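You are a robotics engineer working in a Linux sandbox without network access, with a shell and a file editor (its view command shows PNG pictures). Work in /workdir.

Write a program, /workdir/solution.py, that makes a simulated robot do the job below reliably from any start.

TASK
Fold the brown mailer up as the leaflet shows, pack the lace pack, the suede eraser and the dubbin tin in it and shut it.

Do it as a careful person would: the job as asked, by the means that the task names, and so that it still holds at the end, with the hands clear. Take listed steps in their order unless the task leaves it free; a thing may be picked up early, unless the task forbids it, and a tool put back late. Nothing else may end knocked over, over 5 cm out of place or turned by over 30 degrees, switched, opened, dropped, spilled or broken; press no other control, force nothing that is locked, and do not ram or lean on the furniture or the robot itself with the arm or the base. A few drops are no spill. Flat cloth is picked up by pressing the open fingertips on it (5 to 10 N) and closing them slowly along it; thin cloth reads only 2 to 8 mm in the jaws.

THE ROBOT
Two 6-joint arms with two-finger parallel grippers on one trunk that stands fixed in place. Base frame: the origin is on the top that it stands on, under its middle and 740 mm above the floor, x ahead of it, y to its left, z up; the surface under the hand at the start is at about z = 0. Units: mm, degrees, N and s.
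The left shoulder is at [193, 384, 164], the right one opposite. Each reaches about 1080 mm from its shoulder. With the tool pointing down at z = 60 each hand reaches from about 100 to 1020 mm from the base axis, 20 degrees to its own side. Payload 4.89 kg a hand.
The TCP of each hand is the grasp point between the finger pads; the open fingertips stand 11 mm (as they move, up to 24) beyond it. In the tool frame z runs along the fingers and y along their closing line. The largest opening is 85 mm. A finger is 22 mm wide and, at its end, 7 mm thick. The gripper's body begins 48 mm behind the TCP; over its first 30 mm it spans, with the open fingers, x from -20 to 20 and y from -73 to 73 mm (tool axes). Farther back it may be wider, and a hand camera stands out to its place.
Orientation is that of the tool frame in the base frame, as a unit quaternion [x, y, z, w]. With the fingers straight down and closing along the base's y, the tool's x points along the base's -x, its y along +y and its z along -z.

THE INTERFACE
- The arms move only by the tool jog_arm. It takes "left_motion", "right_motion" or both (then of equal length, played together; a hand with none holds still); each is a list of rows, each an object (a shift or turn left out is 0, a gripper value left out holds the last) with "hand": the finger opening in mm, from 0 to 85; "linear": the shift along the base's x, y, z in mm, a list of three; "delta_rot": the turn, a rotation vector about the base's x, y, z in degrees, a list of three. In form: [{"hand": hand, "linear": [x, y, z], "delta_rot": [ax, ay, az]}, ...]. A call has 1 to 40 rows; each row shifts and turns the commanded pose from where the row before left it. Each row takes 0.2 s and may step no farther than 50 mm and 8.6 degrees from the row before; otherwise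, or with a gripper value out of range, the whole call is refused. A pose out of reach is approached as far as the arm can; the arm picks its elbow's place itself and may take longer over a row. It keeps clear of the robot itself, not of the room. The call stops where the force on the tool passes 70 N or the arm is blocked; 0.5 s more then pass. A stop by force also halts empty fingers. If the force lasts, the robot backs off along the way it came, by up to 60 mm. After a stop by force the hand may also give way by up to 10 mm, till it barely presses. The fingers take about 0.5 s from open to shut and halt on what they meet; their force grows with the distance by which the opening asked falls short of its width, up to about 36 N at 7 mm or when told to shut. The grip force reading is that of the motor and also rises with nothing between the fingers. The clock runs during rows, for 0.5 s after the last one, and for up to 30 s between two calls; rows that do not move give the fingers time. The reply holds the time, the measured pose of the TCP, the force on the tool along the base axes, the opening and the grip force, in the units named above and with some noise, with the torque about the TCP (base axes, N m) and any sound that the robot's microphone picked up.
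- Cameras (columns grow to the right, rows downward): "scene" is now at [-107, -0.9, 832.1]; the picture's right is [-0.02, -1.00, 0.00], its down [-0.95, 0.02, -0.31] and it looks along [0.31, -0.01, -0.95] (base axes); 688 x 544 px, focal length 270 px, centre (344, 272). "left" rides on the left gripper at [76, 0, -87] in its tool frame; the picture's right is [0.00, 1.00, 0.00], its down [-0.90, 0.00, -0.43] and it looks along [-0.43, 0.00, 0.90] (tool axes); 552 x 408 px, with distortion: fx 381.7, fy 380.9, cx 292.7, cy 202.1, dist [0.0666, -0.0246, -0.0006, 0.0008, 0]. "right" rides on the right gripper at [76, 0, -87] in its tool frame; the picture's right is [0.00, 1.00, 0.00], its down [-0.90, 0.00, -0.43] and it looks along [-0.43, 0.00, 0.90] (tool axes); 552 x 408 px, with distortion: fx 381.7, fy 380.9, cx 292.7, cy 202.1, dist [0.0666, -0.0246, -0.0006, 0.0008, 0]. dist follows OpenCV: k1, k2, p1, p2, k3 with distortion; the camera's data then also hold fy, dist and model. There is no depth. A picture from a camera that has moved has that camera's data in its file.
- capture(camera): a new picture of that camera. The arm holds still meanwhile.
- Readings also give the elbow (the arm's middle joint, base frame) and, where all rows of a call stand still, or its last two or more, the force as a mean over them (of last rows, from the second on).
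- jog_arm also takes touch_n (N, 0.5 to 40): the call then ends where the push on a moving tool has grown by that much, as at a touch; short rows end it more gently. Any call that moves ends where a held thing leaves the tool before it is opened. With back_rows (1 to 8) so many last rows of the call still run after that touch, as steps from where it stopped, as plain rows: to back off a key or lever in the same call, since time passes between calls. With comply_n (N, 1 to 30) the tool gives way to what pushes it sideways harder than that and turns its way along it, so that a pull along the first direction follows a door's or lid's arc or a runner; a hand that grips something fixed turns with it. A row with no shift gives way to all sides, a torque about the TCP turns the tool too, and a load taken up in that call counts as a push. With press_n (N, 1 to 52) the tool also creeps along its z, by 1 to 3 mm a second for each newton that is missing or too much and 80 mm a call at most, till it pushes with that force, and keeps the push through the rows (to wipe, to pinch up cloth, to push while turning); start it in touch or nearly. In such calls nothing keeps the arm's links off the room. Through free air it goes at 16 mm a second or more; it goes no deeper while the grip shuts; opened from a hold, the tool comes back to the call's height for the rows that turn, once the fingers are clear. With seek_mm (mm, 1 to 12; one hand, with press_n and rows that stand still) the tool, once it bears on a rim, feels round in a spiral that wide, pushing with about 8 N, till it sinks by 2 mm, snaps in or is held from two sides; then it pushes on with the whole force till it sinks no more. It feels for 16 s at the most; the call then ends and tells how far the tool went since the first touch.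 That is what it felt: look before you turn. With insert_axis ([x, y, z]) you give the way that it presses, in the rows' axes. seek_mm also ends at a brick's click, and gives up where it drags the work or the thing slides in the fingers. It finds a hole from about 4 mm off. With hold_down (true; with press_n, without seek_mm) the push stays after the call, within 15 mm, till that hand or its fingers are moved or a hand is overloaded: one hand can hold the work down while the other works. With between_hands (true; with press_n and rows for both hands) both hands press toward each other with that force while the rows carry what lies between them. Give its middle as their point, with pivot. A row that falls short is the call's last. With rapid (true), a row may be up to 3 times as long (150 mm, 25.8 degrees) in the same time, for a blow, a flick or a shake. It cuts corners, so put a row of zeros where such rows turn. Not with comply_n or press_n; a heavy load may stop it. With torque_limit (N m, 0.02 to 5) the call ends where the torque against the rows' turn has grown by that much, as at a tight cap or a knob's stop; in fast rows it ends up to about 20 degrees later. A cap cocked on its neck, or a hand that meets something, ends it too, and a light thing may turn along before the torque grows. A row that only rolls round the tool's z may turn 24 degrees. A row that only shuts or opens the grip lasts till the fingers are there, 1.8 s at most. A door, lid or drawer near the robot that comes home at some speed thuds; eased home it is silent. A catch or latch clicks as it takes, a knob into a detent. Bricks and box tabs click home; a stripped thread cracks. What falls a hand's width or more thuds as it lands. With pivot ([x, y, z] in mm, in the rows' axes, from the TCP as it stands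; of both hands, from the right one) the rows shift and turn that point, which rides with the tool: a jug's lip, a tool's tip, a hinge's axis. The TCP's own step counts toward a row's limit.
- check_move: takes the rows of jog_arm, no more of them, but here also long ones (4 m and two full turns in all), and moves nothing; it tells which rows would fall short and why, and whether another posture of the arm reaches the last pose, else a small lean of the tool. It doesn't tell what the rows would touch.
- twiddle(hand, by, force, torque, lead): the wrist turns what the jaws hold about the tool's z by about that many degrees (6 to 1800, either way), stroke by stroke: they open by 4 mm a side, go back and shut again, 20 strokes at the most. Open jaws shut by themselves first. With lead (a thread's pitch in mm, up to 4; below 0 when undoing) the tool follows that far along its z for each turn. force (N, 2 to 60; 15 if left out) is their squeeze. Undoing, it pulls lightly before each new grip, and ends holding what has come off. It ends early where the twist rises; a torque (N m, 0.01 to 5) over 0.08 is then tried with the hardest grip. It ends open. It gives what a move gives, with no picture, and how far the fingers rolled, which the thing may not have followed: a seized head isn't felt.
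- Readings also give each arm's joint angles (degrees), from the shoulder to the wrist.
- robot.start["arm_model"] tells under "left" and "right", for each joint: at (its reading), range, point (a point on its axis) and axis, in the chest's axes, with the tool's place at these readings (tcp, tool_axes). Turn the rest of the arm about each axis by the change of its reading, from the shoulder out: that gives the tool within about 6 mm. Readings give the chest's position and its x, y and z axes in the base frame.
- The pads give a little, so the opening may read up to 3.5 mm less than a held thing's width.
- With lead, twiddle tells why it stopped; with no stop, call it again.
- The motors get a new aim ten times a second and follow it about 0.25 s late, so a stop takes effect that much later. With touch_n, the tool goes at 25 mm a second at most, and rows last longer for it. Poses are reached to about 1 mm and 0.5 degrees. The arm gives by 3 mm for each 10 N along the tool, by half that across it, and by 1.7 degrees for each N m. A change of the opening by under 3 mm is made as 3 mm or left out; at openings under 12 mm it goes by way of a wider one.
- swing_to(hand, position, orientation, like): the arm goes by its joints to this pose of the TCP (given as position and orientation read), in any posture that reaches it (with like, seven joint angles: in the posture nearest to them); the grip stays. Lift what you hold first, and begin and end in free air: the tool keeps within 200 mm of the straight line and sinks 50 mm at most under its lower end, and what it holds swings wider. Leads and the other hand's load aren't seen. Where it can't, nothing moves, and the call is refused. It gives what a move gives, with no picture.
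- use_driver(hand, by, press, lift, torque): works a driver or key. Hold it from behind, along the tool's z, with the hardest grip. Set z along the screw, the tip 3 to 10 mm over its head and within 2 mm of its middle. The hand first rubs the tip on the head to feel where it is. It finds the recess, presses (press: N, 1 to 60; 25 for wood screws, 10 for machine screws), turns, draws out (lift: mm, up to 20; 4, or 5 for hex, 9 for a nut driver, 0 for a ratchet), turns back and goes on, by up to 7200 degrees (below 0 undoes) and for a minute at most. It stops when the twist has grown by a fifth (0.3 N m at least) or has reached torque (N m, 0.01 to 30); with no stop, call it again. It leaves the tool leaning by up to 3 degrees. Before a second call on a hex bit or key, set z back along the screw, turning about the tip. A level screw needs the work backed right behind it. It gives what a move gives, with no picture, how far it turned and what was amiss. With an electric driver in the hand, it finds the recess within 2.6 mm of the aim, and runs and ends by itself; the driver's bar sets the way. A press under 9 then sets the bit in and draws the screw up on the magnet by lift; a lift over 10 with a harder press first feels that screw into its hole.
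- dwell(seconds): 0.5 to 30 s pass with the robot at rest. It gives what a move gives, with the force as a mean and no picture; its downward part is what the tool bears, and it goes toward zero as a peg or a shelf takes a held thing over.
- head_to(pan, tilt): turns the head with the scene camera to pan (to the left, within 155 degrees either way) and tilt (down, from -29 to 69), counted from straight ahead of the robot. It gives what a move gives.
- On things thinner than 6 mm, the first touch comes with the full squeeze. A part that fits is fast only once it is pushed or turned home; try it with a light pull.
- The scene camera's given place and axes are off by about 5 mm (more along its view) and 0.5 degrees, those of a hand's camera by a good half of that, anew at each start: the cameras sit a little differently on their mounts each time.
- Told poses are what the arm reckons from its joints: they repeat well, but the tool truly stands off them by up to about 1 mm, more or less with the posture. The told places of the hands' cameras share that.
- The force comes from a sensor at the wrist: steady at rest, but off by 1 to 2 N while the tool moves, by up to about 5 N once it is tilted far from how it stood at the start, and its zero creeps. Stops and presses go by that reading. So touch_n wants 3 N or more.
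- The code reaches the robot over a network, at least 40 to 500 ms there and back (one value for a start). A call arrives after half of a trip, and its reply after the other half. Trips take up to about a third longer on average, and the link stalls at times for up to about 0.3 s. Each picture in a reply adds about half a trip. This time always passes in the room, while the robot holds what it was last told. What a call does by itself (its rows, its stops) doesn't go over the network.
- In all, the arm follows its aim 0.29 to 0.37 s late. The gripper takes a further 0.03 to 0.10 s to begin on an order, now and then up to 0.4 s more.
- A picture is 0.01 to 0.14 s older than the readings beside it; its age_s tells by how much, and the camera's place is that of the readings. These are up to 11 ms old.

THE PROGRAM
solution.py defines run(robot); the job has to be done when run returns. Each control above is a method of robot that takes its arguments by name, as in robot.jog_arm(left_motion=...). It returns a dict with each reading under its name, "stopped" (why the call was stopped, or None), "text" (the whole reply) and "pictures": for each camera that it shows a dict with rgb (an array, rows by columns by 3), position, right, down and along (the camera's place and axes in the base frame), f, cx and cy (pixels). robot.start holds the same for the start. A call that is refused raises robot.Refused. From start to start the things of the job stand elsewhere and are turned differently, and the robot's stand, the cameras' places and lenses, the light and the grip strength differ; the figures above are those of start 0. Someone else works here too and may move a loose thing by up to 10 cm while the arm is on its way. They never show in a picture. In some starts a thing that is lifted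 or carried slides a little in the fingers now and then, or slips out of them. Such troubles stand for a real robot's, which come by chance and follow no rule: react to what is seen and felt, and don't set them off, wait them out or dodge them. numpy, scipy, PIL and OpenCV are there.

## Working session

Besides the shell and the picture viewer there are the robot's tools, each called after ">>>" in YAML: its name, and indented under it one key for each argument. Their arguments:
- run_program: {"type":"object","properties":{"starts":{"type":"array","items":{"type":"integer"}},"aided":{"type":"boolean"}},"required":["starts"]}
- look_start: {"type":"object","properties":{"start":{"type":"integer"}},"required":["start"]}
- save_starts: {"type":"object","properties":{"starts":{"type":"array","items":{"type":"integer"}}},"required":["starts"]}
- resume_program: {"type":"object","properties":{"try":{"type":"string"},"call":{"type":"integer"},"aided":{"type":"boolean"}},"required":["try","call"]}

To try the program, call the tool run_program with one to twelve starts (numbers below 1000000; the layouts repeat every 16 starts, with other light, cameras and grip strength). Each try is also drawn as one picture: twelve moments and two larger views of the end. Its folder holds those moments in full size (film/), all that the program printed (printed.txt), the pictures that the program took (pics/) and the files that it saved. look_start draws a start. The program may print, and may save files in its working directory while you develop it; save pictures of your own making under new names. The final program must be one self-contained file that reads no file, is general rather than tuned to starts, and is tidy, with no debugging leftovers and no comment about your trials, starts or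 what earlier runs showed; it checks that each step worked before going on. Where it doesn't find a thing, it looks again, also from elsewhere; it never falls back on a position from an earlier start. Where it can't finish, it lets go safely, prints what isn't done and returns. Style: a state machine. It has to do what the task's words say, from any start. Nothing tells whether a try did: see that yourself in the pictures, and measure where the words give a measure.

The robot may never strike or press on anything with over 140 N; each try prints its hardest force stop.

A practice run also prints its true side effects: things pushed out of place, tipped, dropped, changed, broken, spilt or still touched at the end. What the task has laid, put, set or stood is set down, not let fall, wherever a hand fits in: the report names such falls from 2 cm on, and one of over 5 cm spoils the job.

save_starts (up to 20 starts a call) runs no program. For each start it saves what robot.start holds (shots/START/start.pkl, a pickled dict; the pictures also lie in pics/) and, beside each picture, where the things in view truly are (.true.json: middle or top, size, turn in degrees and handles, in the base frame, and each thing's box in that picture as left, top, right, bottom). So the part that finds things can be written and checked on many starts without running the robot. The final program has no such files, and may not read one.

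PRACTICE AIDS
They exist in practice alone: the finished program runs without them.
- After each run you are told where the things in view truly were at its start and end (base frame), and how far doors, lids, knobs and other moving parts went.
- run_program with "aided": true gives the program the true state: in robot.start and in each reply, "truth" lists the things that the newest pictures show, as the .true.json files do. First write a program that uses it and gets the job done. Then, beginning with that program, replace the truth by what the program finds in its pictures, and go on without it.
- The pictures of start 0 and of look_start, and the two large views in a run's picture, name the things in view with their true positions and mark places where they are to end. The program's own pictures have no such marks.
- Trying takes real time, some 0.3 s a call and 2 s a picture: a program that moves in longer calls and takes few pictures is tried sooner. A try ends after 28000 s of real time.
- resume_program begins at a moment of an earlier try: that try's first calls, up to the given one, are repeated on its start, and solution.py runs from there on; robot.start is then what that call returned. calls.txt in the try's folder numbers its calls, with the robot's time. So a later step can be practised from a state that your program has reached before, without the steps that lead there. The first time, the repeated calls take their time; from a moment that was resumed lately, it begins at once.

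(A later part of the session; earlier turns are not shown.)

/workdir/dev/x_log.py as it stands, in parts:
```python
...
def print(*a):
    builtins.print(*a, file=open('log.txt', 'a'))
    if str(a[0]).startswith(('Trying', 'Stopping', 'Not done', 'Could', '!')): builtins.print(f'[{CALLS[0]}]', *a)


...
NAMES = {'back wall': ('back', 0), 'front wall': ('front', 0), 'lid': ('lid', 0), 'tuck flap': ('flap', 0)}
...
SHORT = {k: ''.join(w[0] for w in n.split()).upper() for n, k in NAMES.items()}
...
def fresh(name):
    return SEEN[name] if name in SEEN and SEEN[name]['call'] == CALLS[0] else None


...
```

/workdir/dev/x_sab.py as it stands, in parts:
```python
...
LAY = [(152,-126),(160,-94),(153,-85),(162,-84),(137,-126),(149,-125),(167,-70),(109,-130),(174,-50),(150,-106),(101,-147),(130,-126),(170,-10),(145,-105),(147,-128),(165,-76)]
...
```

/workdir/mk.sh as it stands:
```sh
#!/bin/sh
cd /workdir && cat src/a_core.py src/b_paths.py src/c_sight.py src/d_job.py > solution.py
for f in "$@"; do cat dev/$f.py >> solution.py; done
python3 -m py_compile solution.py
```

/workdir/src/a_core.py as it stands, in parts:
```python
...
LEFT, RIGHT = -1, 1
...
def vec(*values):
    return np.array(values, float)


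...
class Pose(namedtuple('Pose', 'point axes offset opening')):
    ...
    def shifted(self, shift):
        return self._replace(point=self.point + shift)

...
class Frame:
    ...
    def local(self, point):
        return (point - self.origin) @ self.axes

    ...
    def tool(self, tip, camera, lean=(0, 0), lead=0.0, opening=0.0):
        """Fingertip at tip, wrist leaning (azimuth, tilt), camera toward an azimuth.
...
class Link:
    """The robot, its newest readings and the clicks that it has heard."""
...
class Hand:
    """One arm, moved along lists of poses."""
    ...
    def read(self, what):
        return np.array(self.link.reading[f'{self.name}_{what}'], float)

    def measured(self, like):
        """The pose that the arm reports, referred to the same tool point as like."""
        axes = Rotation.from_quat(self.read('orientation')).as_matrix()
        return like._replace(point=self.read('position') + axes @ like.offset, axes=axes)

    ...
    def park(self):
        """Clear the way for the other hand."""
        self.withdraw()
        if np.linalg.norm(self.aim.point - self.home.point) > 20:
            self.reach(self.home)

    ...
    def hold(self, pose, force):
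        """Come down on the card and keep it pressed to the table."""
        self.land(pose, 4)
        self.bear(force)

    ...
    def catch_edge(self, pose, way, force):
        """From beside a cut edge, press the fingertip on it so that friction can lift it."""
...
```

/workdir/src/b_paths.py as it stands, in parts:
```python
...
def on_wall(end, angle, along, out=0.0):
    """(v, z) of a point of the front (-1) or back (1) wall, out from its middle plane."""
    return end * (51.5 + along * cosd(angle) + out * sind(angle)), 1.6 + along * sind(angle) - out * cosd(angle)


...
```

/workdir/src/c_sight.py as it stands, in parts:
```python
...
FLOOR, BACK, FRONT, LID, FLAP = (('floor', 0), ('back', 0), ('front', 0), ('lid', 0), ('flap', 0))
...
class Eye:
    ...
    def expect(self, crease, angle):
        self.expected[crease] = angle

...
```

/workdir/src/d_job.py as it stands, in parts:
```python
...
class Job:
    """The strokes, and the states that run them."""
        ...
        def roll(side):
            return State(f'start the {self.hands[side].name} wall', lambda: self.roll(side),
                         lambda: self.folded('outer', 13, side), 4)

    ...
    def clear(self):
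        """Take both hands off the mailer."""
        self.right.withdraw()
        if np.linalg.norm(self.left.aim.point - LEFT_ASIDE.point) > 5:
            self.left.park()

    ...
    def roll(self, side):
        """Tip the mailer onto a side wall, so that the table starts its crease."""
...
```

View /workdir/tmp/m.png

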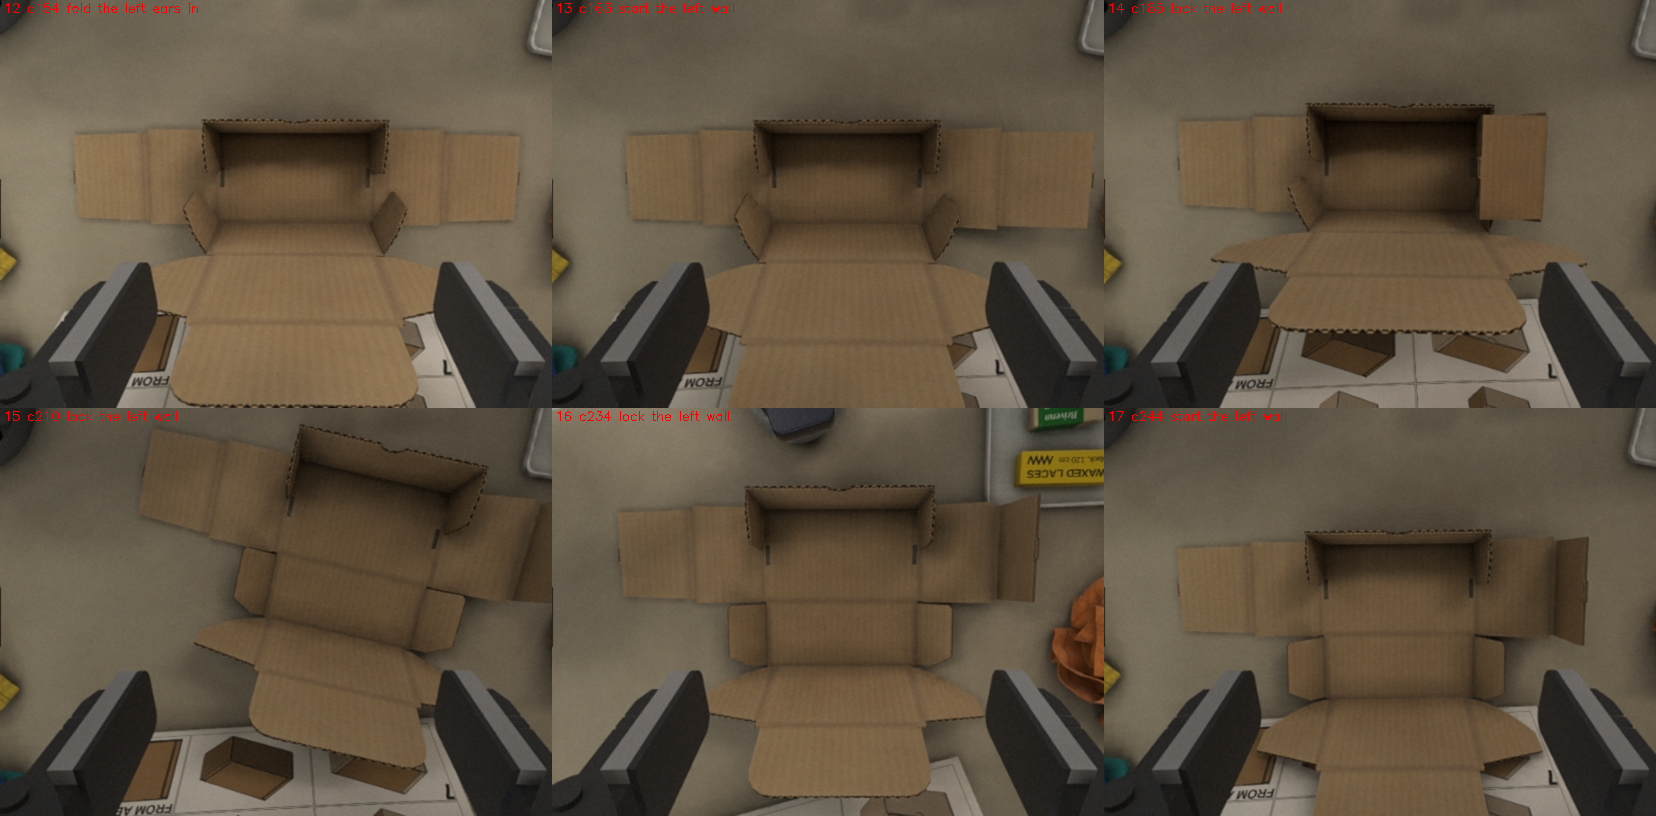

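```bash
cd /workdir; for d in runs/056_* runs/057_*; do f=$d/log.txt; [ -f $f ] || f=$d/printed.txt; echo "$(basename $d) lid:$(grep -c 's lift the lid off' $f) fw:$(grep -c 's raise the front' $f) $(grep 's fold the back wall' $f | grep -o 'BW=[0-9/]*' | tr '\n' ' ') | $(grep -E 's fold the (right|left) ears|s lock the|s start the' $f | grep -oE '[LR]LW=[-0-9/]*' | tr '\n' ' ')"; done; cat dev/geo.py | head -60; cat dev/chk.py
```

```text
056_start130 lid:2 fw:3 BW=83/82  | 
056_start131 lid:1 fw:2 BW=82/82  | 
056_start135 lid:1 fw:1 BW=83/82  | 
056_start137 lid:1 fw:2 BW=84/83  | 
056_start138 lid:1 fw:3 BW=85/84  | 
056_start140 lid:1 fw:2 BW=83/82  | RLW=2/12 RLW=9/12 RLW=-0/89 
056_start142 lid:1 fw:3 BW=82/81  | RLW=2/10 RLW=8/10 RLW=0/89 
056_start143 lid:1 fw:3 BW=83/83  | 
057_start144 lid:1 fw:2 BW=83/82  | 
057_start145 lid:2 fw:1 BW=83/82  | 
057_start146 lid:2 fw:5 BW=85/85  | RLW=2/10 RLW=7/10 RLW=88/88 
057_start147 lid:2 fw:1 BW=82/81  | 
057_start148 lid:1 fw:1 BW=82/82  | LLW=2/8 LLW=7/8 
057_start149 lid:1 fw:1 BW=83/83  | LLW=2/6 LLW=6/6 
057_start150 lid:1 fw:2 BW=82/82  | LLW=2/8 LLW=8/8 
057_start151 lid:2 fw:2 BW=83/83  | 
057_start152 lid:1 fw:1 BW=85/84  | 
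057_start153 lid:1 fw:1 BW=84/83  | 
057_start155 lid:1 fw:1 BW=82/82  | LLW=105/-12 RLW=-1/-6 LLW=80/-12 LLW=78/-8 
057_start157 lid:2 fw:2 BW=83/83  | LLW=2/9 LLW=8/8 
import numpy as np
from scipy.spatial.transform import Rotation as Rot
import kin
A=lambda *v: np.array(v,float)
EAR=[(0,3),(43,3),(47,7),(47,61),(24,74.5),(0,74.5)]
WING=[(0,3),(20,7),(37,16),(52,29),(65.5,45),(65.5,70),(0,96)]
FLAP=[(0,-72.5),(46,-72.5),(58,-69),(65.5,-61),(68.5,-50),(68.5,50),(65.5,61),(58,69),(46,72.5),(0,72.5)]
def rect(l,w,w2=None): w2=w2 or w; return [(0,-w),(l,-w2),(l,w2),(0,w)]
def panels(a):
    """name -> (origin, e1 (away from hinge), e2 (along hinge), n (inner face), polygon)"""
    g=lambda k: np.radians(a.get(k,0.)); P={}
    def add(name,o,d,e,n,poly):
        t=g(name); d,n=np.cos(t)*d+np.sin(t)*n,np.cos(t)*n-np.sin(t)*d
        P[name]=(o,d,e,n,np.array(poly,float)); return o,d,e,n
    U,V,Z=np.eye(3); c=1.6*Z
    add('floor',c-88*U,U,V,Z,rect(176,51.5))
    for w,s in (('B',1),('F',-1)):
        o,d,e,n=add(w,c+s*51.5*V,s*V,U,Z,rect(75.5,85))
        for q,t in (('L',-1),('R',1)): add(q+w+'E',o+t*85*U,t*U,d,n,EAR)
        if w=='B':
            o,d,e,n=add('lid',o+75.5*d,d,U,n,rect(99.5,77.5))
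            for q,t in (('L',-1),('R',1)): add(q+'W',o+t*77.5*U,t*U,d,n,WING)
            add('flap',o+99.5*d,d,U,n,FLAP)
    for q,t in (('L',-1),('R',1)):
        o,d,e,n=add(q+'O',c+t*88*U,t*U,V,Z,rect(76,53.5))
        o,d,e,n=add(q+'T',o+76*d,d,V,n,rect(6.5,49))
        add(q+'I',o+6.5*d,d,V,n,rect(74,49,46.5))
    return P
def pdist(pan,X):
    o,d,e,n,poly=pan; r=X-o; q=np.stack([r@d,r@e],-1); h=np.abs(r@n)
    a=poly; b=np.roll(poly,-1,0); ab=b-a
    w=q[:,None]-a[None]; t=np.clip((w*ab).sum(-1)/(ab*ab).sum(-1),0,1)
    D=np.linalg.norm(w-t[...,None]*ab,axis=-1).min(1)
    cr=ab[None,:,0]*w[...,1]-ab[None,:,1]*w[...,0]
    D[(cr>=0).all(1)|(cr<=0).all(1)]=0
    return np.where(D>0,np.hypot(D,np.maximum(h-1.6,0)),h-1.6)
def boxpts(x,y,z,st=6):
    ax=[np.linspace(a,b,max(2,int(np.ceil(abs(b-a)/st))+1)) for a,b in (x,y,z)]
    G=np.stack(np.meshgrid(*ax,indexing='ij'),-1); m=np.ones(G.shape[:3],bool); m[1:-1,1:-1,1:-1]=0
    return G[m]
_c={}
def grip(g):
    g=round(g)
    if g in _c: return _c[g]
    w=g/2; tz=kin.tipz(g); parts={}
    f=[];k=[]
    ky=np.interp(g,[0,40,85],[63,72,75]); kz=np.interp(g,[0,40,85],[-62,-70,-80])
    for s in (1,-1):
        f+=[boxpts((-11,11),(s*w,s*(w+7)),(tz-37,tz),4),boxpts((-9,9),(s*(w+7),s*(w+12.5)),(tz-37,tz-7),5)]
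        for t in np.linspace(0,1,7):
            y=(1-t)*(w+25)+t*ky; z=(1-t)*(tz-42)+t*kz
            k.append(boxpts((-17,17),(s*(y-20),s*y),(z-4,z+2),9))
        k.append(boxpts((-19.5,19.5),(s*w,s*(w+20)),(tz-50,tz-38),7))
    parts['fin']=np.vstack(f); parts['link']=np.vstack(k)
    parts['palm']=boxpts((-20,20),(-45,45),(-100,-48),10)
    t=np.radians(np.arange(0,360,15))
    parts['body']=np.vstack([np.stack([r*np.cos(t),r*np.sin(t),z+0*t],-1) for z,r in [(-80,30),(-90,36)]+[(z,39) for z in range(-100,-285,-12)]])
    parts['cam']=np.vstack([boxpts((72,100),(-22,22),(-115,-80),8),boxpts((38,80),(-12,12),(-125,-108),10)])
    parts['lamp']=boxpts((-56,-38),(-16,16),(-120,-82),7)
    names=np.concatenate([[n]*len(p) for n,p in parts.items()])
import sys; sys.path.insert(0,'/workdir/dev')
exec(open('/workdir/src/a_core.py').read())
exec(open('/workdir/src/b_paths.py').read())
import geo,kin
np.set_printoptions(precision=1,suppress=True)
def check(tag,hand,B,pose,ang,other=None,n=2,**kw):
    """pose in base frame; B an unmirrored frame"""
    p,R=pose.tcp,pose.axes
    r=geo.armcheck(hand,p,R,pose.opening)
    if r is None: print(tag,'no ik'); return
    c=geo.clear(B.local(p),B.axes.T@R,pose.opening,ang,**kw)[:n]
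    o=''
    if other is not None:
        r2=kin.arm('left' if hand=='right' else 'right',other.tcp,other.axes,other.opening)
        o=kin.pairs(r['caps'],r2[1])
    print(f"{tag} {hand[0]} el{r['q'][2]:.0f} q6 {r['q'][4]:.0f} q7 {r['q'][5]:.0f} self{r['self']} post{r['post'][0]} leaf{r['leaf']} low{r['low']}",c,o)
def ev(hand,poses,others=None):
    o=[]; oh='left' if hand=='right' else 'right'
    for k,p in enumerate(poses):
        r=geo.armcheck(hand,p.tcp,p.axes,p.opening)
        d=999
        if r and others is not None:
            q=others; r2=kin.arm(oh,q.tcp,q.axes,q.opening); d=kin.pairs(r['caps'],r2[1])[0] if r2 else -99
        o.append((r['q'][2],r['self'][0],r['leaf'],r['post'][0],d) if r else (999,-99,-99,-99,-99))
    o=np.array(o); return f"el{o[:,0].max():.0f} s{o[:,1].min():.0f} lf{o[:,2].min():.0f} p{o[:,3].min():.0f}"+(f" o{o[:,4].min():.0f}" if others is not None else '')
def armpanel(hand,B,pose,ang,names=None):
    """least clearance between the arm's links and the panels"""
    r=kin.arm(hand,pose.tcp,pose.axes,pose.opening)
    if r is None: return (-99,'noik')
    best=(999,'')
    for n,pan in geo.panels(ang).items():
        if names and n not in names: continue
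        for k,a,b,rad in r[1]:
            if k in('fin','link','base','sh'): continue
            Y=B.local(a+np.linspace(0,1,12)[:,None]*(b-a)); d=geo.pdist(pan,Y).min()-rad
            if d<best[0]: best=(round(float(d)),f'{k}-{n}')
    return best
```

```bash
cd /workdir; cp -r src src_ctx8a; cat > dev/y2.py <<'E'


# ---- DEV: diagnostics of the front lift, the ear strokes and the lock retries (aided)
PLANS = {k: {('squeeze', LEFT if k % 3 else RIGHT): (0, 2, 3)[k // 3 % 3]} for k in range(16)}
TRACE = []; K = [0]


def tr(*names):
    return ' '.join(f"{SHORT[NAMES[n]]}={fresh(n)['now']:.1f}" for n in names if fresh(n))


def where(hand):
    B = JOB[0].box; p = hand.measured(hand.aim)
    t = fresh('brown mailer')
    return f"{hand.name[0]}{B.local(p.point)} F{hand.read('wrist_force') @ B.axes} o{float(hand.read('opening')):.1f}" + (f" box{B.local(vec(*t['centre']))}{t['yaw'] - B.yaw:.1f} t{t.get('tilt')}" if t else '')


_call2 = Link.call
def call(self, control, **kw):
    s = _call2(self, control, **kw)
    if TRACE:
        hand = JOB[0].left if 'left_motion' in kw else JOB[0].right
        print(f'      [{CALLS[0]}]', where(hand), tr(*TRACE))
    return s
Link.call = call

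_move = Hand.move
CHUNK = [0]
def move(self, *poses, step=44.0, turn=8.0, holding=False):
    if not CHUNK[0]: return _move(self, *poses, step=step, turn=turn, holding=holding)
    track = self.track(poses, step, turn)
    for i in range(0, len(track), CHUNK[0]): _move(self, *track[i:i + CHUNK[0]], step=99, turn=9, holding=holding)
Hand.move = move

_catch = Hand.catch_edge
def raise_front(self):
    B, angle = self.box, self.eye.shape[FRONT]
    self.right.hold(B.tool((35, -18, 3.2), 0, (0, 10), lead=11), 45)
    v, z = on_wall(-1, angle, 75.5)
    pose = B.tool((-35, v - 11, z - 8), -90, lead=-11)

    def arc(a):
        way = vec(*on_wall(-1, a, 75.5, 1.6)) - on_wall(-1, angle, 75.5, 1.6)
        return start.shifted(B.way(0, *way) + B.way(0, -3, -10) * np.interp(a, [20, 45], [0, 1]))

    TRACE[:] = ['front wall']
    if self.attempt == 0:
        for force in np.roll([12, 17, 23], K[0]):
            print('   scan', force)
            start = self.left.catch_edge(pose, B.way(0, 1, 0), force)
            self.left.move(*map(arc, np.arange(angle, 13, 2)), step=4)
            self.left.move(self.left.aim.shifted(B.way(0, -15, 0)), step=5)
            self.left.move(self.left.aim.shifted(B.way(0, -10, 20)), step=10)
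    force = (12, 17, 22)[K[0] % 3]; print('   lift', force)
    start = self.left.catch_edge(pose, B.way(0, 1, 0), force)
    self.eye.expect(FRONT, 25)
    self.left.move(*map(arc, np.arange(angle, 61, 2)), step=4)
    TRACE.clear()
    self.left.move(self.left.aim.shifted(B.way(0, -45, -25)), step=5)
    self.left.park()
Job.raise_front = raise_front

_fold_ears = Job.fold_ears
def fold_ears(self, side):
    n = self.hands[side].name
    _tf = self.take_front
    def tf(*a, **k):
        _tf(*a, **k); TRACE[:] = ['back wall', 'lid', n + ' lid wing', n + ' back ear', n + ' front ear']; CHUNK[0] = 7
    self.take_front = tf
    try: _fold_ears(self, side)
    finally: TRACE.clear(); CHUNK[0] = 0; del self.take_front
Job.fold_ears = fold_ears

_fold_side2 = Job.fold_side
def fold_side(self, side):
    n = self.hands[side].name
    TRACE[:] = ['back wall', 'lid', n + ' lid wing', n + ' outer wall', n + ' wall top', n + ' inner wall']
    try: _fold_side2(self, side)
    finally: TRACE.clear()
Job.fold_side = fold_side

_phases = Job.phases
Job.phases = lambda self: _phases(self)[:8]
_run2 = run
def run(robot):
    c = next(t['centre'] for t in robot.start['truth'] if t['name'] == 'brown mailer')
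    K[0] = min(range(16), key=lambda i: np.hypot(LAY[i][0] - c[0], LAY[i][1] - c[1]))
    _run2(robot)
E
./mk.sh x_log x_sab y2 && echo ok
```

```text
ok
```

>>> run_program:
  starts: [140,142,146,148,149,150,157,155,138,143]
  aided: true

```text
start 140: the program ran to its end; ended at 1002 s after 425 calls; force stops 0; side effects: none; picture: runs/058_start140/film.png
truly, at the start (base frame, mm): brown mailer middle [170.0, -10.0, 2.0], turned -122.0 degrees; lace pack middle [164.0, 280.0, 12.0], turned -87.0 degrees; brown mailer inside top [174.0, -12.0, 3.0], turned -122.0 degrees; suede eraser middle [108.0, 275.0, 12.0], turned -82.0 degrees; dubbin tin middle [40.0, 268.0, 13.0], turned -85.0 degrees; mailer leaflet middle [597.0, -64.0, 133.0], turned -84.0 degrees; brown mailer left lid wing middle [374.0, -13.0, 2.0], turned to 0.0 degrees (shut 90.0, open 0.0); brown mailer left back ear middle [301.0, 36.0, 2.0], turned to 0.0 degrees (shut 90.0, open 0.0); brown mailer tuck flap middle [391.0, -147.0, 2.0], turned to -0.0 degrees (shut 90.0, open 0.0); brown mailer lid middle [320.0, -103.0, 2.0], turned to -0.0 degrees (shut 90.0, open 0.0); brown mailer back wall middle [246.0, -57.0, 2.0], turned to -0.0 degrees (shut 90.0, open 0.0); orange t-shirt middle [351.0, 300.0, 30.0], its own corners (two of the hem, then the upper outer ends) [[274.0, 321.0, 2.0], [340.0, 271.0, 4.0], [339.0, 214.0, 1.0], [296.0, 389.0, 1.0]], the middle of its top edge [450.0, 275.0, 9.0], 18% lying open; brown mailer left wall top middle [258.0, 132.0, 2.0], turned to 0.0 degrees (shut 90.0, open 0.0); brown mailer left inner wall middle [279.0, 166.0, 2.0], turned to 0.0 degrees (shut 90.0, open 0.0); brown mailer left outer wall middle [236.0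, 97.0, 2.0], turned to -0.0 degrees (shut 90.0, open 0.0); brown mailer right lid wing middle [264.0, -191.0, 2.0], turned to 0.0 degrees (shut 90.0, open 0.0)
truly, at the end (base frame, mm): brown mailer middle [296.0, 1.0, 2.0], turned -85.0 degrees; brown mailer inside top [300.0, 1.0, 3.0], turned -85.0 degrees; orange t-shirt middle [351.0, 300.0, 30.0], its own corners (two of the hem, then the upper outer ends) [[274.0, 321.0, 2.0], [340.0, 271.0, 4.0], [339.0, 214.0, 1.0], [296.0, 389.0, 1.0]], the middle of its top edge [450.0, 275.0, 9.0], 18% lying open; brown mailer lid middle [351.0, 6.0, 126.0], turned to -3.4 degrees (shut 90.0, open 0.0); brown mailer right lid wing middle [356.0, -98.0, 126.0], turned to 9.9 degrees (shut 90.0, open 0.0); brown mailer left inner wall middle [288.0, 82.0, 40.0], turned to 90.4 degrees (shut 90.0, open 0.0); brown mailer left front ear middle [260.0, 83.0, 37.0], turned to 89.5 degrees (shut 90.0, open 0.0); yellow t-shirt middle [317.0, -507.0, 30.0], its own corners (two of the hem, then the upper outer ends) [[283.0, -579.0, 2.0], [343.0, -523.0, 4.0], [399.0, -533.0, 1.0], [220.0, -545.0, 1.0]], the middle of its top edge [359.0, -414.0, 9.0], 18% lying open; brown mailer right wall top middle [303.0, -84.0, 76.0], turned to 92.2 degrees (shut 90.0, open 0.0); brown mailer back wall middle [347.0, 6.0, 39.0], turned to 89.3 degrees (shut 90.0, open 0.0); brown mailer right outer wall middle [304.0, -87.0, 39.0], turned to 89.6 degrees (shut 90.0, open 0.0); brown mailer front wall middle [245.0, -3.0, 39.0], turned to 90.2 degrees (shut 90.0, open 0.0); folded blue t-shirt middle [571.0, -503.0, 31.0], turned -89.0 degrees; goods tray middle [96.0, 274.0, 6.0], turned -85.0 degrees; folded teal t-shirt middle [579.0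, -498.0, 10.0], turned -91.0 degrees; mailer leaflet middle [597.0, -64.0, 133.0], turned -84.0 degrees
truly, parts that move: brown mailer left lid wing turns from 90 (shut) to 0 (open) degrees: 0 at the start, 0 to 0 on the way, -0 at the end; brown mailer left back ear turns from 90 (shut) to 0 (open) degrees: 0 at the start, -29.9 to 125.2 on the way, 89.4 at the end; brown mailer tuck flap turns from 90 (shut) to 0 (open) degrees: -0 at the start, -0.8 to 3.2 on the way, 0.7 at the end; brown mailer lid turns from 90 (shut) to 0 (open) degrees: -0 at the start, -3.5 to 8.2 on the way, -3.4 at the end; brown mailer back wall turns from 90 (shut) to 0 (open) degrees: -0 at the start, -0 to 149.9 on the way, 89.3 at the end; brown mailer left wall top turns from 90 (shut) to 0 (open) degrees: 0 at the start, -0.1 to 93.7 on the way, 89 at the end; brown mailer left inner wall turns from 90 (shut) to 0 (open) degrees: 0 at the start, -0.1 to 101.4 on the way, 90.4 at the end; brown mailer left outer wall turns from 90 (shut) to 0 (open) degrees: -0 at the start, -0.2 to 90.3 on the way, 89.6 at the end
[0] ! layout 12 {('squeeze', 1): 2}
[166] Trying to raise the front wall: the edge of the card is not there.
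[360] Trying to lock the right wall: the tab did not click.
[391] Trying to lock the right wall: the tab did not click.

start 142: the program ran to its end; ended at 376 s after 172 calls; force stops 0; side effects: none; picture: runs/058_start142/film.png
truly, at the start (base frame, mm): brown mailer middle [147.0, -128.0, 2.0], turned -128.0 degrees; lace pack middle [189.0, 243.0, 12.0], turned -92.0 degrees; brown mailer inside top [150.0, -131.0, 3.0], turned -128.0 degrees; suede eraser middle [133.0, 243.0, 12.0], turned -87.0 degrees; dubbin tin middle [65.0, 243.0, 13.0], turned -90.0 degrees; mailer leaflet middle [569.0, -101.0, 133.0], turned -93.0 degrees; orange t-shirt middle [351.0, 300.0, 30.0], its own corners (two of the hem, then the upper outer ends) [[274.0, 321.0, 2.0], [340.0, 271.0, 4.0], [339.0, 214.0, 1.0], [296.0, 389.0, 1.0]], the middle of its top edge [450.0, 275.0, 9.0], 18% lying open; brown mailer left inner wall middle [273.0, 35.0, 2.0], turned to 0.0 degrees (shut 90.0, open 0.0); brown mailer left lid wing middle [350.0, -152.0, 2.0], turned to 0.0 degrees (shut 90.0, open 0.0); brown mailer left back ear middle [282.0, -96.0, 2.0], turned to 0.0 degrees (shut 90.0, open 0.0); brown mailer left wall top middle [249.0, 4.0, 2.0], turned to 0.0 degrees (shut 90.0, open 0.0); brown mailer left outer wall middle [224.0, -29.0, 2.0], turned to -0.0 degrees (shut 90.0, open 0.0); brown mailer lid middle [287.0, -236.0, 2.0], turned to -0.0 degrees (shut 90.0, open 0.0); goods tray middle [121.0, 243.0, 6.0], turned -90.0 degrees; brown mailer back wall middle [217.0, -183.0, 2.0], turned to -0.0 degrees (shut 90.0, open 0.0); brown mailer tuck flap middle [353.0, -287.0, 2.0], turned to -0.0 degrees (shut 90.0, open 0.0)
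truly, at the end (base frame, mm): brown mailer middle [205.0, -116.0, 15.0], turned -132.0 degrees; lace pack middle [189.0, 243.0, 12.0], turned -92.0 degrees; brown mailer inside top [208.0, -119.0, 15.0], turned -132.0 degrees; suede eraser middle [133.0, 243.0, 12.0], turned -87.0 degrees; dubbin tin middle [65.0, 243.0, 13.0], turned -90.0 degrees; orange t-shirt middle [351.0, 300.0, 30.0], its own corners (two of the hem, then the upper outer ends) [[274.0, 321.0, 2.0], [340.0, 271.0, 4.0], [339.0, 214.0, 1.0], [296.0, 389.0, 1.0]], the middle of its top edge [450.0, 275.0, 9.0], 18% lying open; brown mailer tuck flap middle [397.0, -289.0, 2.0], turned to 0.7 degrees (shut 90.0, open 0.0); brown mailer right lid wing middle [264.0, -310.0, 2.0], turned to -0.0 degrees (shut 90.0, open 0.0); brown mailer lid middle [335.0, -233.0, 2.0], turned to -0.4 degrees (shut 90.0, open 0.0); yellow t-shirt middle [317.0, -507.0, 30.0], its own corners (two of the hem, then the upper outer ends) [[283.0, -579.0, 2.0], [343.0, -523.0, 4.0], [399.0, -533.0, 1.0], [220.0, -545.0, 1.0]], the middle of its top edge [359.0, -414.0, 9.0], 18% lying open; brown mailer right back ear middle [197.0, -253.0, 2.0], turned to 0.0 degrees (shut 90.0, open 0.0); brown mailer left inner wall middle [344.0, 38.0, 15.0], turned to -0.0 degrees (shut 90.0, open 0.0); brown mailer back wall middle [270.0, -174.0, 2.0], turned to 14.7 degrees (shut 90.0, open 0.0); brown mailer left lid wing middle [404.0, -154.0, 2.0], turned to -0.0 degrees (shut 90.0, open 0.0); brown mailer left front ear middle [215.0, 21.0, 37.0], turned to 0.0 degrees (shut 90.0, open 0.0); brown mailer left wall top middle [317.0, 8.0, 15.0], turned to -0.0 degrees (shut 90.0, open 0.0)
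truly, parts that move: brown mailer left inner wall turns from 90 (shut) to 0 (open) degrees: 0 at the start, 0 to 0 on the way, -0 at the end; brown mailer left lid wing turns from 90 (shut) to 0 (open) degrees: 0 at the start, 0 to 0 on the way, -0 at the end; brown mailer left back ear turns from 90 (shut) to 0 (open) degrees: 0 at the start, 0 to 0 on the way, -0 at the end; brown mailer left wall top turns from 90 (shut) to 0 (open) degrees: 0 at the start, 0 to 0 on the way, -0 at the end; brown mailer left outer wall turns from 90 (shut) to 0 (open) degrees: -0 at the start, -0 to -0 on the way, 0 at the end; brown mailer lid turns from 90 (shut) to 0 (open) degrees: -0 at the start, -1.6 to -0 on the way, -0.4 at the end; brown mailer back wall turns from 90 (shut) to 0 (open) degrees: -0 at the start, -0 to 15.9 on the way, 14.7 at the end; brown mailer tuck flap turns from 90 (shut) to 0 (open) degrees: -0 at the start, -0 to 0.8 on the way, 0.7 at the end
[0] ! layout 14 {('squeeze', -1): 2}
[56] Trying to make room round the mailer: the right arm cannot reach [ 318. -344.   37.].
[72] Trying to make room round the mailer: the right arm cannot reach [ 317. -344.   37.].
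[86] Trying to make room round the mailer: the right arm cannot reach [ 316. -344.   37.].
[101] Trying to make room round the mailer: the right arm cannot reach [ 316. -345.   36.].
[116] Trying to make room round the mailer: the right arm cannot reach [ 315. -345.   35.].
[134] Trying to make room round the mailer: the right arm cannot reach [ 315. -345.   34.].
[149] Trying to make room round the mailer: the right arm cannot reach [ 315. -345.   34.].
[163] Trying to make room round the mailer: the right arm cannot reach [ 315. -346.   33.].
[171] Stopping: 10 tries to make room round the mailer were not enough.
[171] Not done: make room round the mailer, raise the lid, fold the back wall, move the mailer out, raise the front wall, fold the front wall, fold the right ears in, fold the left ears in, start the left wall, lock the left wall, tuck the right back ear in, start the right wall, lock the right wall.

start 146: the program ran to its end; ended at 853 s after 332 calls; force stops 1, the hardest at 72 N; side effects: kit box left side is still touched; kit box left roll is still touched; kit box left inner is still touched; picture: runs/058_start146/film.png
truly, at the start (base frame, mm): brown mailer middle [153.0, -85.0, 2.0], turned -69.0 degrees; lace pack middle [188.0, 237.0, 12.0], turned -96.0 degrees; brown mailer inside top [157.0, -83.0, 3.0], turned -69.0 degrees; suede eraser middle [132.0, 241.0, 12.0], turned -91.0 degrees; dubbin tin middle [65.0, 246.0, 13.0], turned -94.0 degrees; door lever middle [664.0, 661.0, 281.0], turned to -0.0 degrees (shut 0.0, open 40.0); mailer leaflet middle [582.0, -55.0, 133.0], turned -81.0 degrees; brown mailer tuck flap middle [396.0, 8.0, 2.0], turned to -0.0 degrees (shut 90.0, open 0.0); brown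 mailer lid middle [318.0, -22.0, 2.0], turned to -0.0 degrees (shut 90.0, open 0.0); brown mailer left lid wing middle [280.0, 75.0, 2.0], turned to 0.0 degrees (shut 90.0, open 0.0); brown mailer right lid wing middle [354.0, -120.0, 2.0], turned to 0.0 degrees (shut 90.0, open 0.0); brown mailer back wall middle [236.0, -53.0, 2.0], turned to -0.0 degrees (shut 90.0, open 0.0); orange t-shirt middle [351.0, 300.0, 30.0], its own corners (two of the hem, then the upper outer ends) [[274.0, 321.0, 2.0], [340.0, 271.0, 4.0], [339.0, 214.0, 1.0], [296.0, 389.0, 1.0]], the middle of its top edge [450.0, 275.0, 9.0], 18% lying open; brown mailer left back ear middle [197.0, 47.0, 2.0], turned to 0.0 degrees (shut 90.0, open 0.0); brown mailer right back ear middle [273.0, -154.0, 2.0], turned to 0.0 degrees (shut 90.0, open 0.0); brown mailer left outer wall middle [108.0, 33.0, 2.0], turned to -0.0 degrees (shut 90.0, open 0.0)
truly, at the end (base frame, mm): brown mailer middle [307.0, 248.0, 172.0], turned -172.0 degrees; lace pack middle [188.0, 237.0, 12.0], turned -96.0 degrees; brown mailer inside top [307.0, 244.0, 173.0], turned -172.0 degrees; dubbin tin middle [65.0, 246.0, 13.0], turned -94.0 degrees; brown mailer left inner wall middle [353.0, 231.0, 307.0], turned to 98.0 degrees (shut 90.0, open 0.0); brown mailer left outer wall middle [380.0, 251.0, 267.0], turned to 41.2 degrees (shut 90.0, open 0.0); brown mailer left front ear middle [339.0, 270.0, 262.0], turned to 89.2 degrees (shut 90.0, open 0.0); brown mailer left back ear middle [364.0, 196.0, 249.0], turned to 84.0 degrees (shut 90.0, open 0.0); brown mailer left lid wing middle [361.0, 115.0, 293.0], turned to -1.2 degrees (shut 90.0, open 0.0); brown mailer front wall middle [268.0, 282.0, 212.0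], turned to 87.1 degrees (shut 90.0, open 0.0); brown mailer back wall middle [311.0, 172.0, 180.0], turned to 61.3 degrees (shut 90.0, open 0.0); brown mailer lid middle [282.0, 103.0, 225.0], turned to -0.1 degrees (shut 90.0, open 0.0); brown mailer right front ear middle [212.0, 252.0, 151.0], turned to 89.9 degrees (shut 90.0, open 0.0); brown mailer tuck flap middle [254.0, 37.0, 268.0], turned to -0.1 degrees (shut 90.0, open 0.0); brown mailer right back ear middle [229.0, 175.0, 129.0], turned to 65.8 degrees (shut 90.0, open 0.0); brown mailer right lid wing middle [204.0, 93.0, 156.0], turned to -0.0 degrees (shut 90.0, open 0.0)
truly, parts that move: door lever turns from 0 (shut) to 40 (open) degrees: -0 at the start, -0 to -0 on the way, -0 at the end; brown mailer tuck flap turns from 90 (shut) to 0 (open) degrees: -0 at the start, -2.1 to 9.3 on the way, -0.1 at the end; brown mailer lid turns from 90 (shut) to 0 (open) degrees: -0 at the start, -4.6 to 19.1 on the way, -0.1 at the end; brown mailer left lid wing turns from 90 (shut) to 0 (open) degrees: 0 at the start, -2.9 to 0 on the way, -1.2 at the end; brown mailer right lid wing turns from 90 (shut) to 0 (open) degrees: 0 at the start, 0 to 0 on the way, -0 at the end; brown mailer back wall turns from 90 (shut) to 0 (open) degrees: -0 at the start, -0 to 150.4 on the way, 61.3 at the end; brown mailer left back ear turns from 90 (shut) to 0 (open) degrees: 0 at the start, -34.8 to 144.6 on the way, 84 at the end; brown mailer right back ear turns from 90 (shut) to 0 (open) degrees: 0 at the start, -34.8 to 129.1 on the way, 65.8 at the end
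[0] ! layout 2 {('squeeze', -1): 0}
[307] Trying to lock the left wall: the tab did not click.
[318] ! [318] stop: stopped in row 24 (left hand): the force on the tool passed its limit 
[318] Trying to lock the left wall: the left arm stopped in row 24 (left hand): the force on the tool passed its limit at 72 N (the readings are from after the stop); the commanded pose is now the measured one.
[331] Stopping: the mailer does not look as it should.
[331] Not done: lock the left wall, tuck the right back ear in, start the right wall, lock the right wall.

start 148: the program ran to its end; ended at 666 s after 303 calls; force stops 2, the hardest at 70 N; side effects: none; picture: runs/058_start148/film.png
truly, at the start (base frame, mm): brown mailer middle [137.0, -126.0, 2.0], turned -79.0 degrees; lace pack middle [193.0, 256.0, 12.0], turned -91.0 degrees; brown mailer inside top [141.0, -126.0, 3.0], turned -79.0 degrees; suede eraser middle [137.0, 255.0, 12.0], turned -86.0 degrees; dubbin tin middle [69.0, 255.0, 13.0], turned -89.0 degrees; mailer leaflet middle [600.0, -42.0, 133.0], turned -95.0 degrees; brown mailer tuck flap middle [392.0, -76.0, 2.0], turned to -0.0 degrees (shut 90.0, open 0.0); brown mailer left lid wing middle [289.0, 10.0, 2.0], turned to 0.0 degrees (shut 90.0, open 0.0); brown mailer lid middle [310.0, -92.0, 2.0], turned to -0.0 degrees (shut 90.0, open 0.0); door lever middle [664.0, 661.0, 281.0], turned to -0.0 degrees (shut 0.0, open 40.0); brown mailer right lid wing middle [329.0, -195.0, 2.0], turned to 0.0 degrees (shut 90.0, open 0.0); door middle [664.0, 950.0, 259.0], turned to 0.0 degrees (shut 0.0, open 100.0); orange t-shirt middle [351.0, 300.0, 30.0], its own corners (two of the hem, then the upper outer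 ends) [[274.0, 321.0, 2.0], [340.0, 271.0, 4.0], [339.0, 214.0, 1.0], [296.0, 389.0, 1.0]], the middle of its top edge [450.0, 275.0, 9.0], 18% lying open; brown mailer left back ear middle [202.0, -4.0, 2.0], turned to 0.0 degrees (shut 90.0, open 0.0); brown mailer back wall middle [224.0, -109.0, 2.0], turned to -0.0 degrees (shut 90.0, open 0.0); brown mailer right back ear middle [244.0, -215.0, 2.0], turned to 0.0 degrees (shut 90.0, open 0.0)
truly, at the end (base frame, mm): brown mailer middle [240.0, -4.0, 2.0], turned -102.0 degrees; lace pack middle [193.0, 256.0, 12.0], turned -91.0 degrees; brown mailer inside top [244.0, -5.0, 3.0], turned -102.0 degrees; suede eraser middle [137.0, 255.0, 12.0], turned -86.0 degrees; dubbin tin middle [69.0, 255.0, 13.0], turned -89.0 degrees; brown mailer left inner wall middle [273.0, 154.0, 82.0], turned to 53.7 degrees (shut 90.0, open 0.0); orange t-shirt middle [351.0, 300.0, 30.0], its own corners (two of the hem, then the upper outer ends) [[274.0, 321.0, 2.0], [340.0, 271.0, 4.0], [339.0, 214.0, 1.0], [296.0, 389.0, 1.0]], the middle of its top edge [450.0, 275.0, 9.0], 18% lying open; brown mailer left wall top middle [272.0, 148.0, 44.0], turned to -2.5 degrees (shut 90.0, open 0.0); brown mailer left lid wing middle [407.0, 68.0, 53.0], turned to -12.7 degrees (shut 90.0, open 0.0); brown mailer left outer wall middle [265.0, 114.0, 22.0], turned to 32.6 degrees (shut 90.0, open 0.0); brown mailer right lid wing middle [361.0, -136.0, 54.0], turned to -5.9 degrees (shut 90.0, open 0.0); yellow t-shirt middle [317.0, -507.0, 30.0], its own corners (two of the hem, then the upper outer ends) [[283.0, -579.0, 2.0], [343.0, -523.0, 4.0], [399.0, -533.0, 1.0], [220.0, -545.0, 1.0]], the middle of its top edge [359.0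, -414.0, 9.0], 18% lying open; brown mailer left back ear middle [344.0, 76.0, 23.0], turned to 51.2 degrees (shut 90.0, open 0.0); brown mailer left front ear middle [226.0, 87.0, 40.0], turned to 88.0 degrees (shut 90.0, open 0.0); brown mailer tuck flap middle [412.0, -40.0, 133.0], turned to -6.9 degrees (shut 90.0, open 0.0); brown mailer right back ear middle [303.0, -119.0, 22.0], turned to 48.5 degrees (shut 90.0, open 0.0)
truly, parts that move: brown mailer tuck flap turns from 90 (shut) to 0 (open) degrees: -0 at the start, -7.4 to 3.8 on the way, -6.9 at the end; brown mailer left lid wing turns from 90 (shut) to 0 (open) degrees: 0 at the start, -21.8 to 0.3 on the way, -12.7 at the end; brown mailer lid turns from 90 (shut) to 0 (open) degrees: -0 at the start, -0.3 to 135.4 on the way, 64.2 at the end; door lever turns from 0 (shut) to 40 (open) degrees: -0 at the start, -0 to -0 on the way, -0 at the end; brown mailer right lid wing turns from 90 (shut) to 0 (open) degrees: 0 at the start, -15.5 to 0 on the way, -5.9 at the end; door turns from 0 (shut) to 100 (open) degrees: 0 at the start, 0 to 0 on the way, 0 at the end; brown mailer left back ear turns from 90 (shut) to 0 (open) degrees: 0 at the start, -29.4 to 130.4 on the way, 51.2 at the end; brown mailer back wall turns from 90 (shut) to 0 (open) degrees: -0 at the start, -26.2 to 149.7 on the way, 5.7 at the end
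[0] ! layout 4 {('squeeze', -1): 2}
[256] Trying to lock the left wall: the tab did not click.
[281] Trying to lock the left wall: the tab did not click.
[288] ! [288] stop: stopped in row 17 (right hand): the arm was blocked; the commanded pos
[288] Trying to lock the left wall: the right arm stopped in row 17 (right hand): the arm was blocked; the commanded pose is now the measured one.
[293] ! [293] stop: stopped in row 17 (right hand): the force on the tool passed its limit
[293] Trying to lock the left wall: the right arm stopped in row 17 (right hand): the force on the tool passed its limit at 70 N (the readings are from after the stop); the commanded pose is now the measured one.
[298] ! [298] stop: stopped in row 18 (right hand): the force on the tool passed its limit
[298] Trying to lock the left wall: the right arm stopped in row 18 (right hand): the force on the tool passed its limit at 70 N (the readings are from after the stop); the commanded pose is now the measured one.
[302] Stopping: 5 tries to lock the left wall were not enough.
[302] Not done: lock the left wall, tuck the right back ear in, start the right wall, lock the right wall.

start 149: the program ran to its end; ended at 842 s after 367 calls; force stops 0; side effects: none; picture: runs/058_start149/film.png
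truly, at the start (base frame, mm): brown mailer middle [149.0, -125.0, 2.0], turned -92.0 degrees; lace pack middle [188.0, 251.0, 12.0], turned -84.0 degrees; brown mailer inside top [153.0, -125.0, 3.0], turned -92.0 degrees; suede eraser middle [133.0, 243.0, 12.0], turned -79.0 degrees; dubbin tin middle [65.0, 233.0, 13.0], turned -82.0 degrees; mailer leaflet middle [586.0, -92.0, 133.0], turned -86.0 degrees; brown mailer left lid wing middle [327.0, -25.0, 2.0], turned to 0.0 degrees (shut 90.0, open 0.0); brown mailer tuck flap middle [409.0, -133.0, 2.0], turned to -0.0 degrees (shut 90.0, open 0.0); brown mailer lid middle [325.0, -130.0, 2.0], turned to -0.0 degrees (shut 90.0, open 0.0); door middle [664.0, 950.0, 259.0], turned to 0.0 degrees (shut 0.0, open 100.0); brown mailer left back ear middle [240.0, -20.0, 2.0], turned to 0.0 degrees (shut 90.0, open 0.0); orange t-shirt middle [351.0, 300.0, 30.0], its own corners (two of the hem, then the upper outer ends) [[274.0, 321.0, 2.0], [340.0, 271.0, 4.0], [339.0, 214.0, 1.0], [296.0, 389.0, 1.0]], the middle of its top edge [450.0, 275.0, 9.0], 18% lying open; brown mailer back wall middle [238.0, -127.0, 2.0], turned to -0.0 degrees (shut 90.0, open 0.0); brown mailer right lid wing middle [321.0, -235.0, 2.0], turned to 0.0 degrees (shut 90.0, open 0.0)
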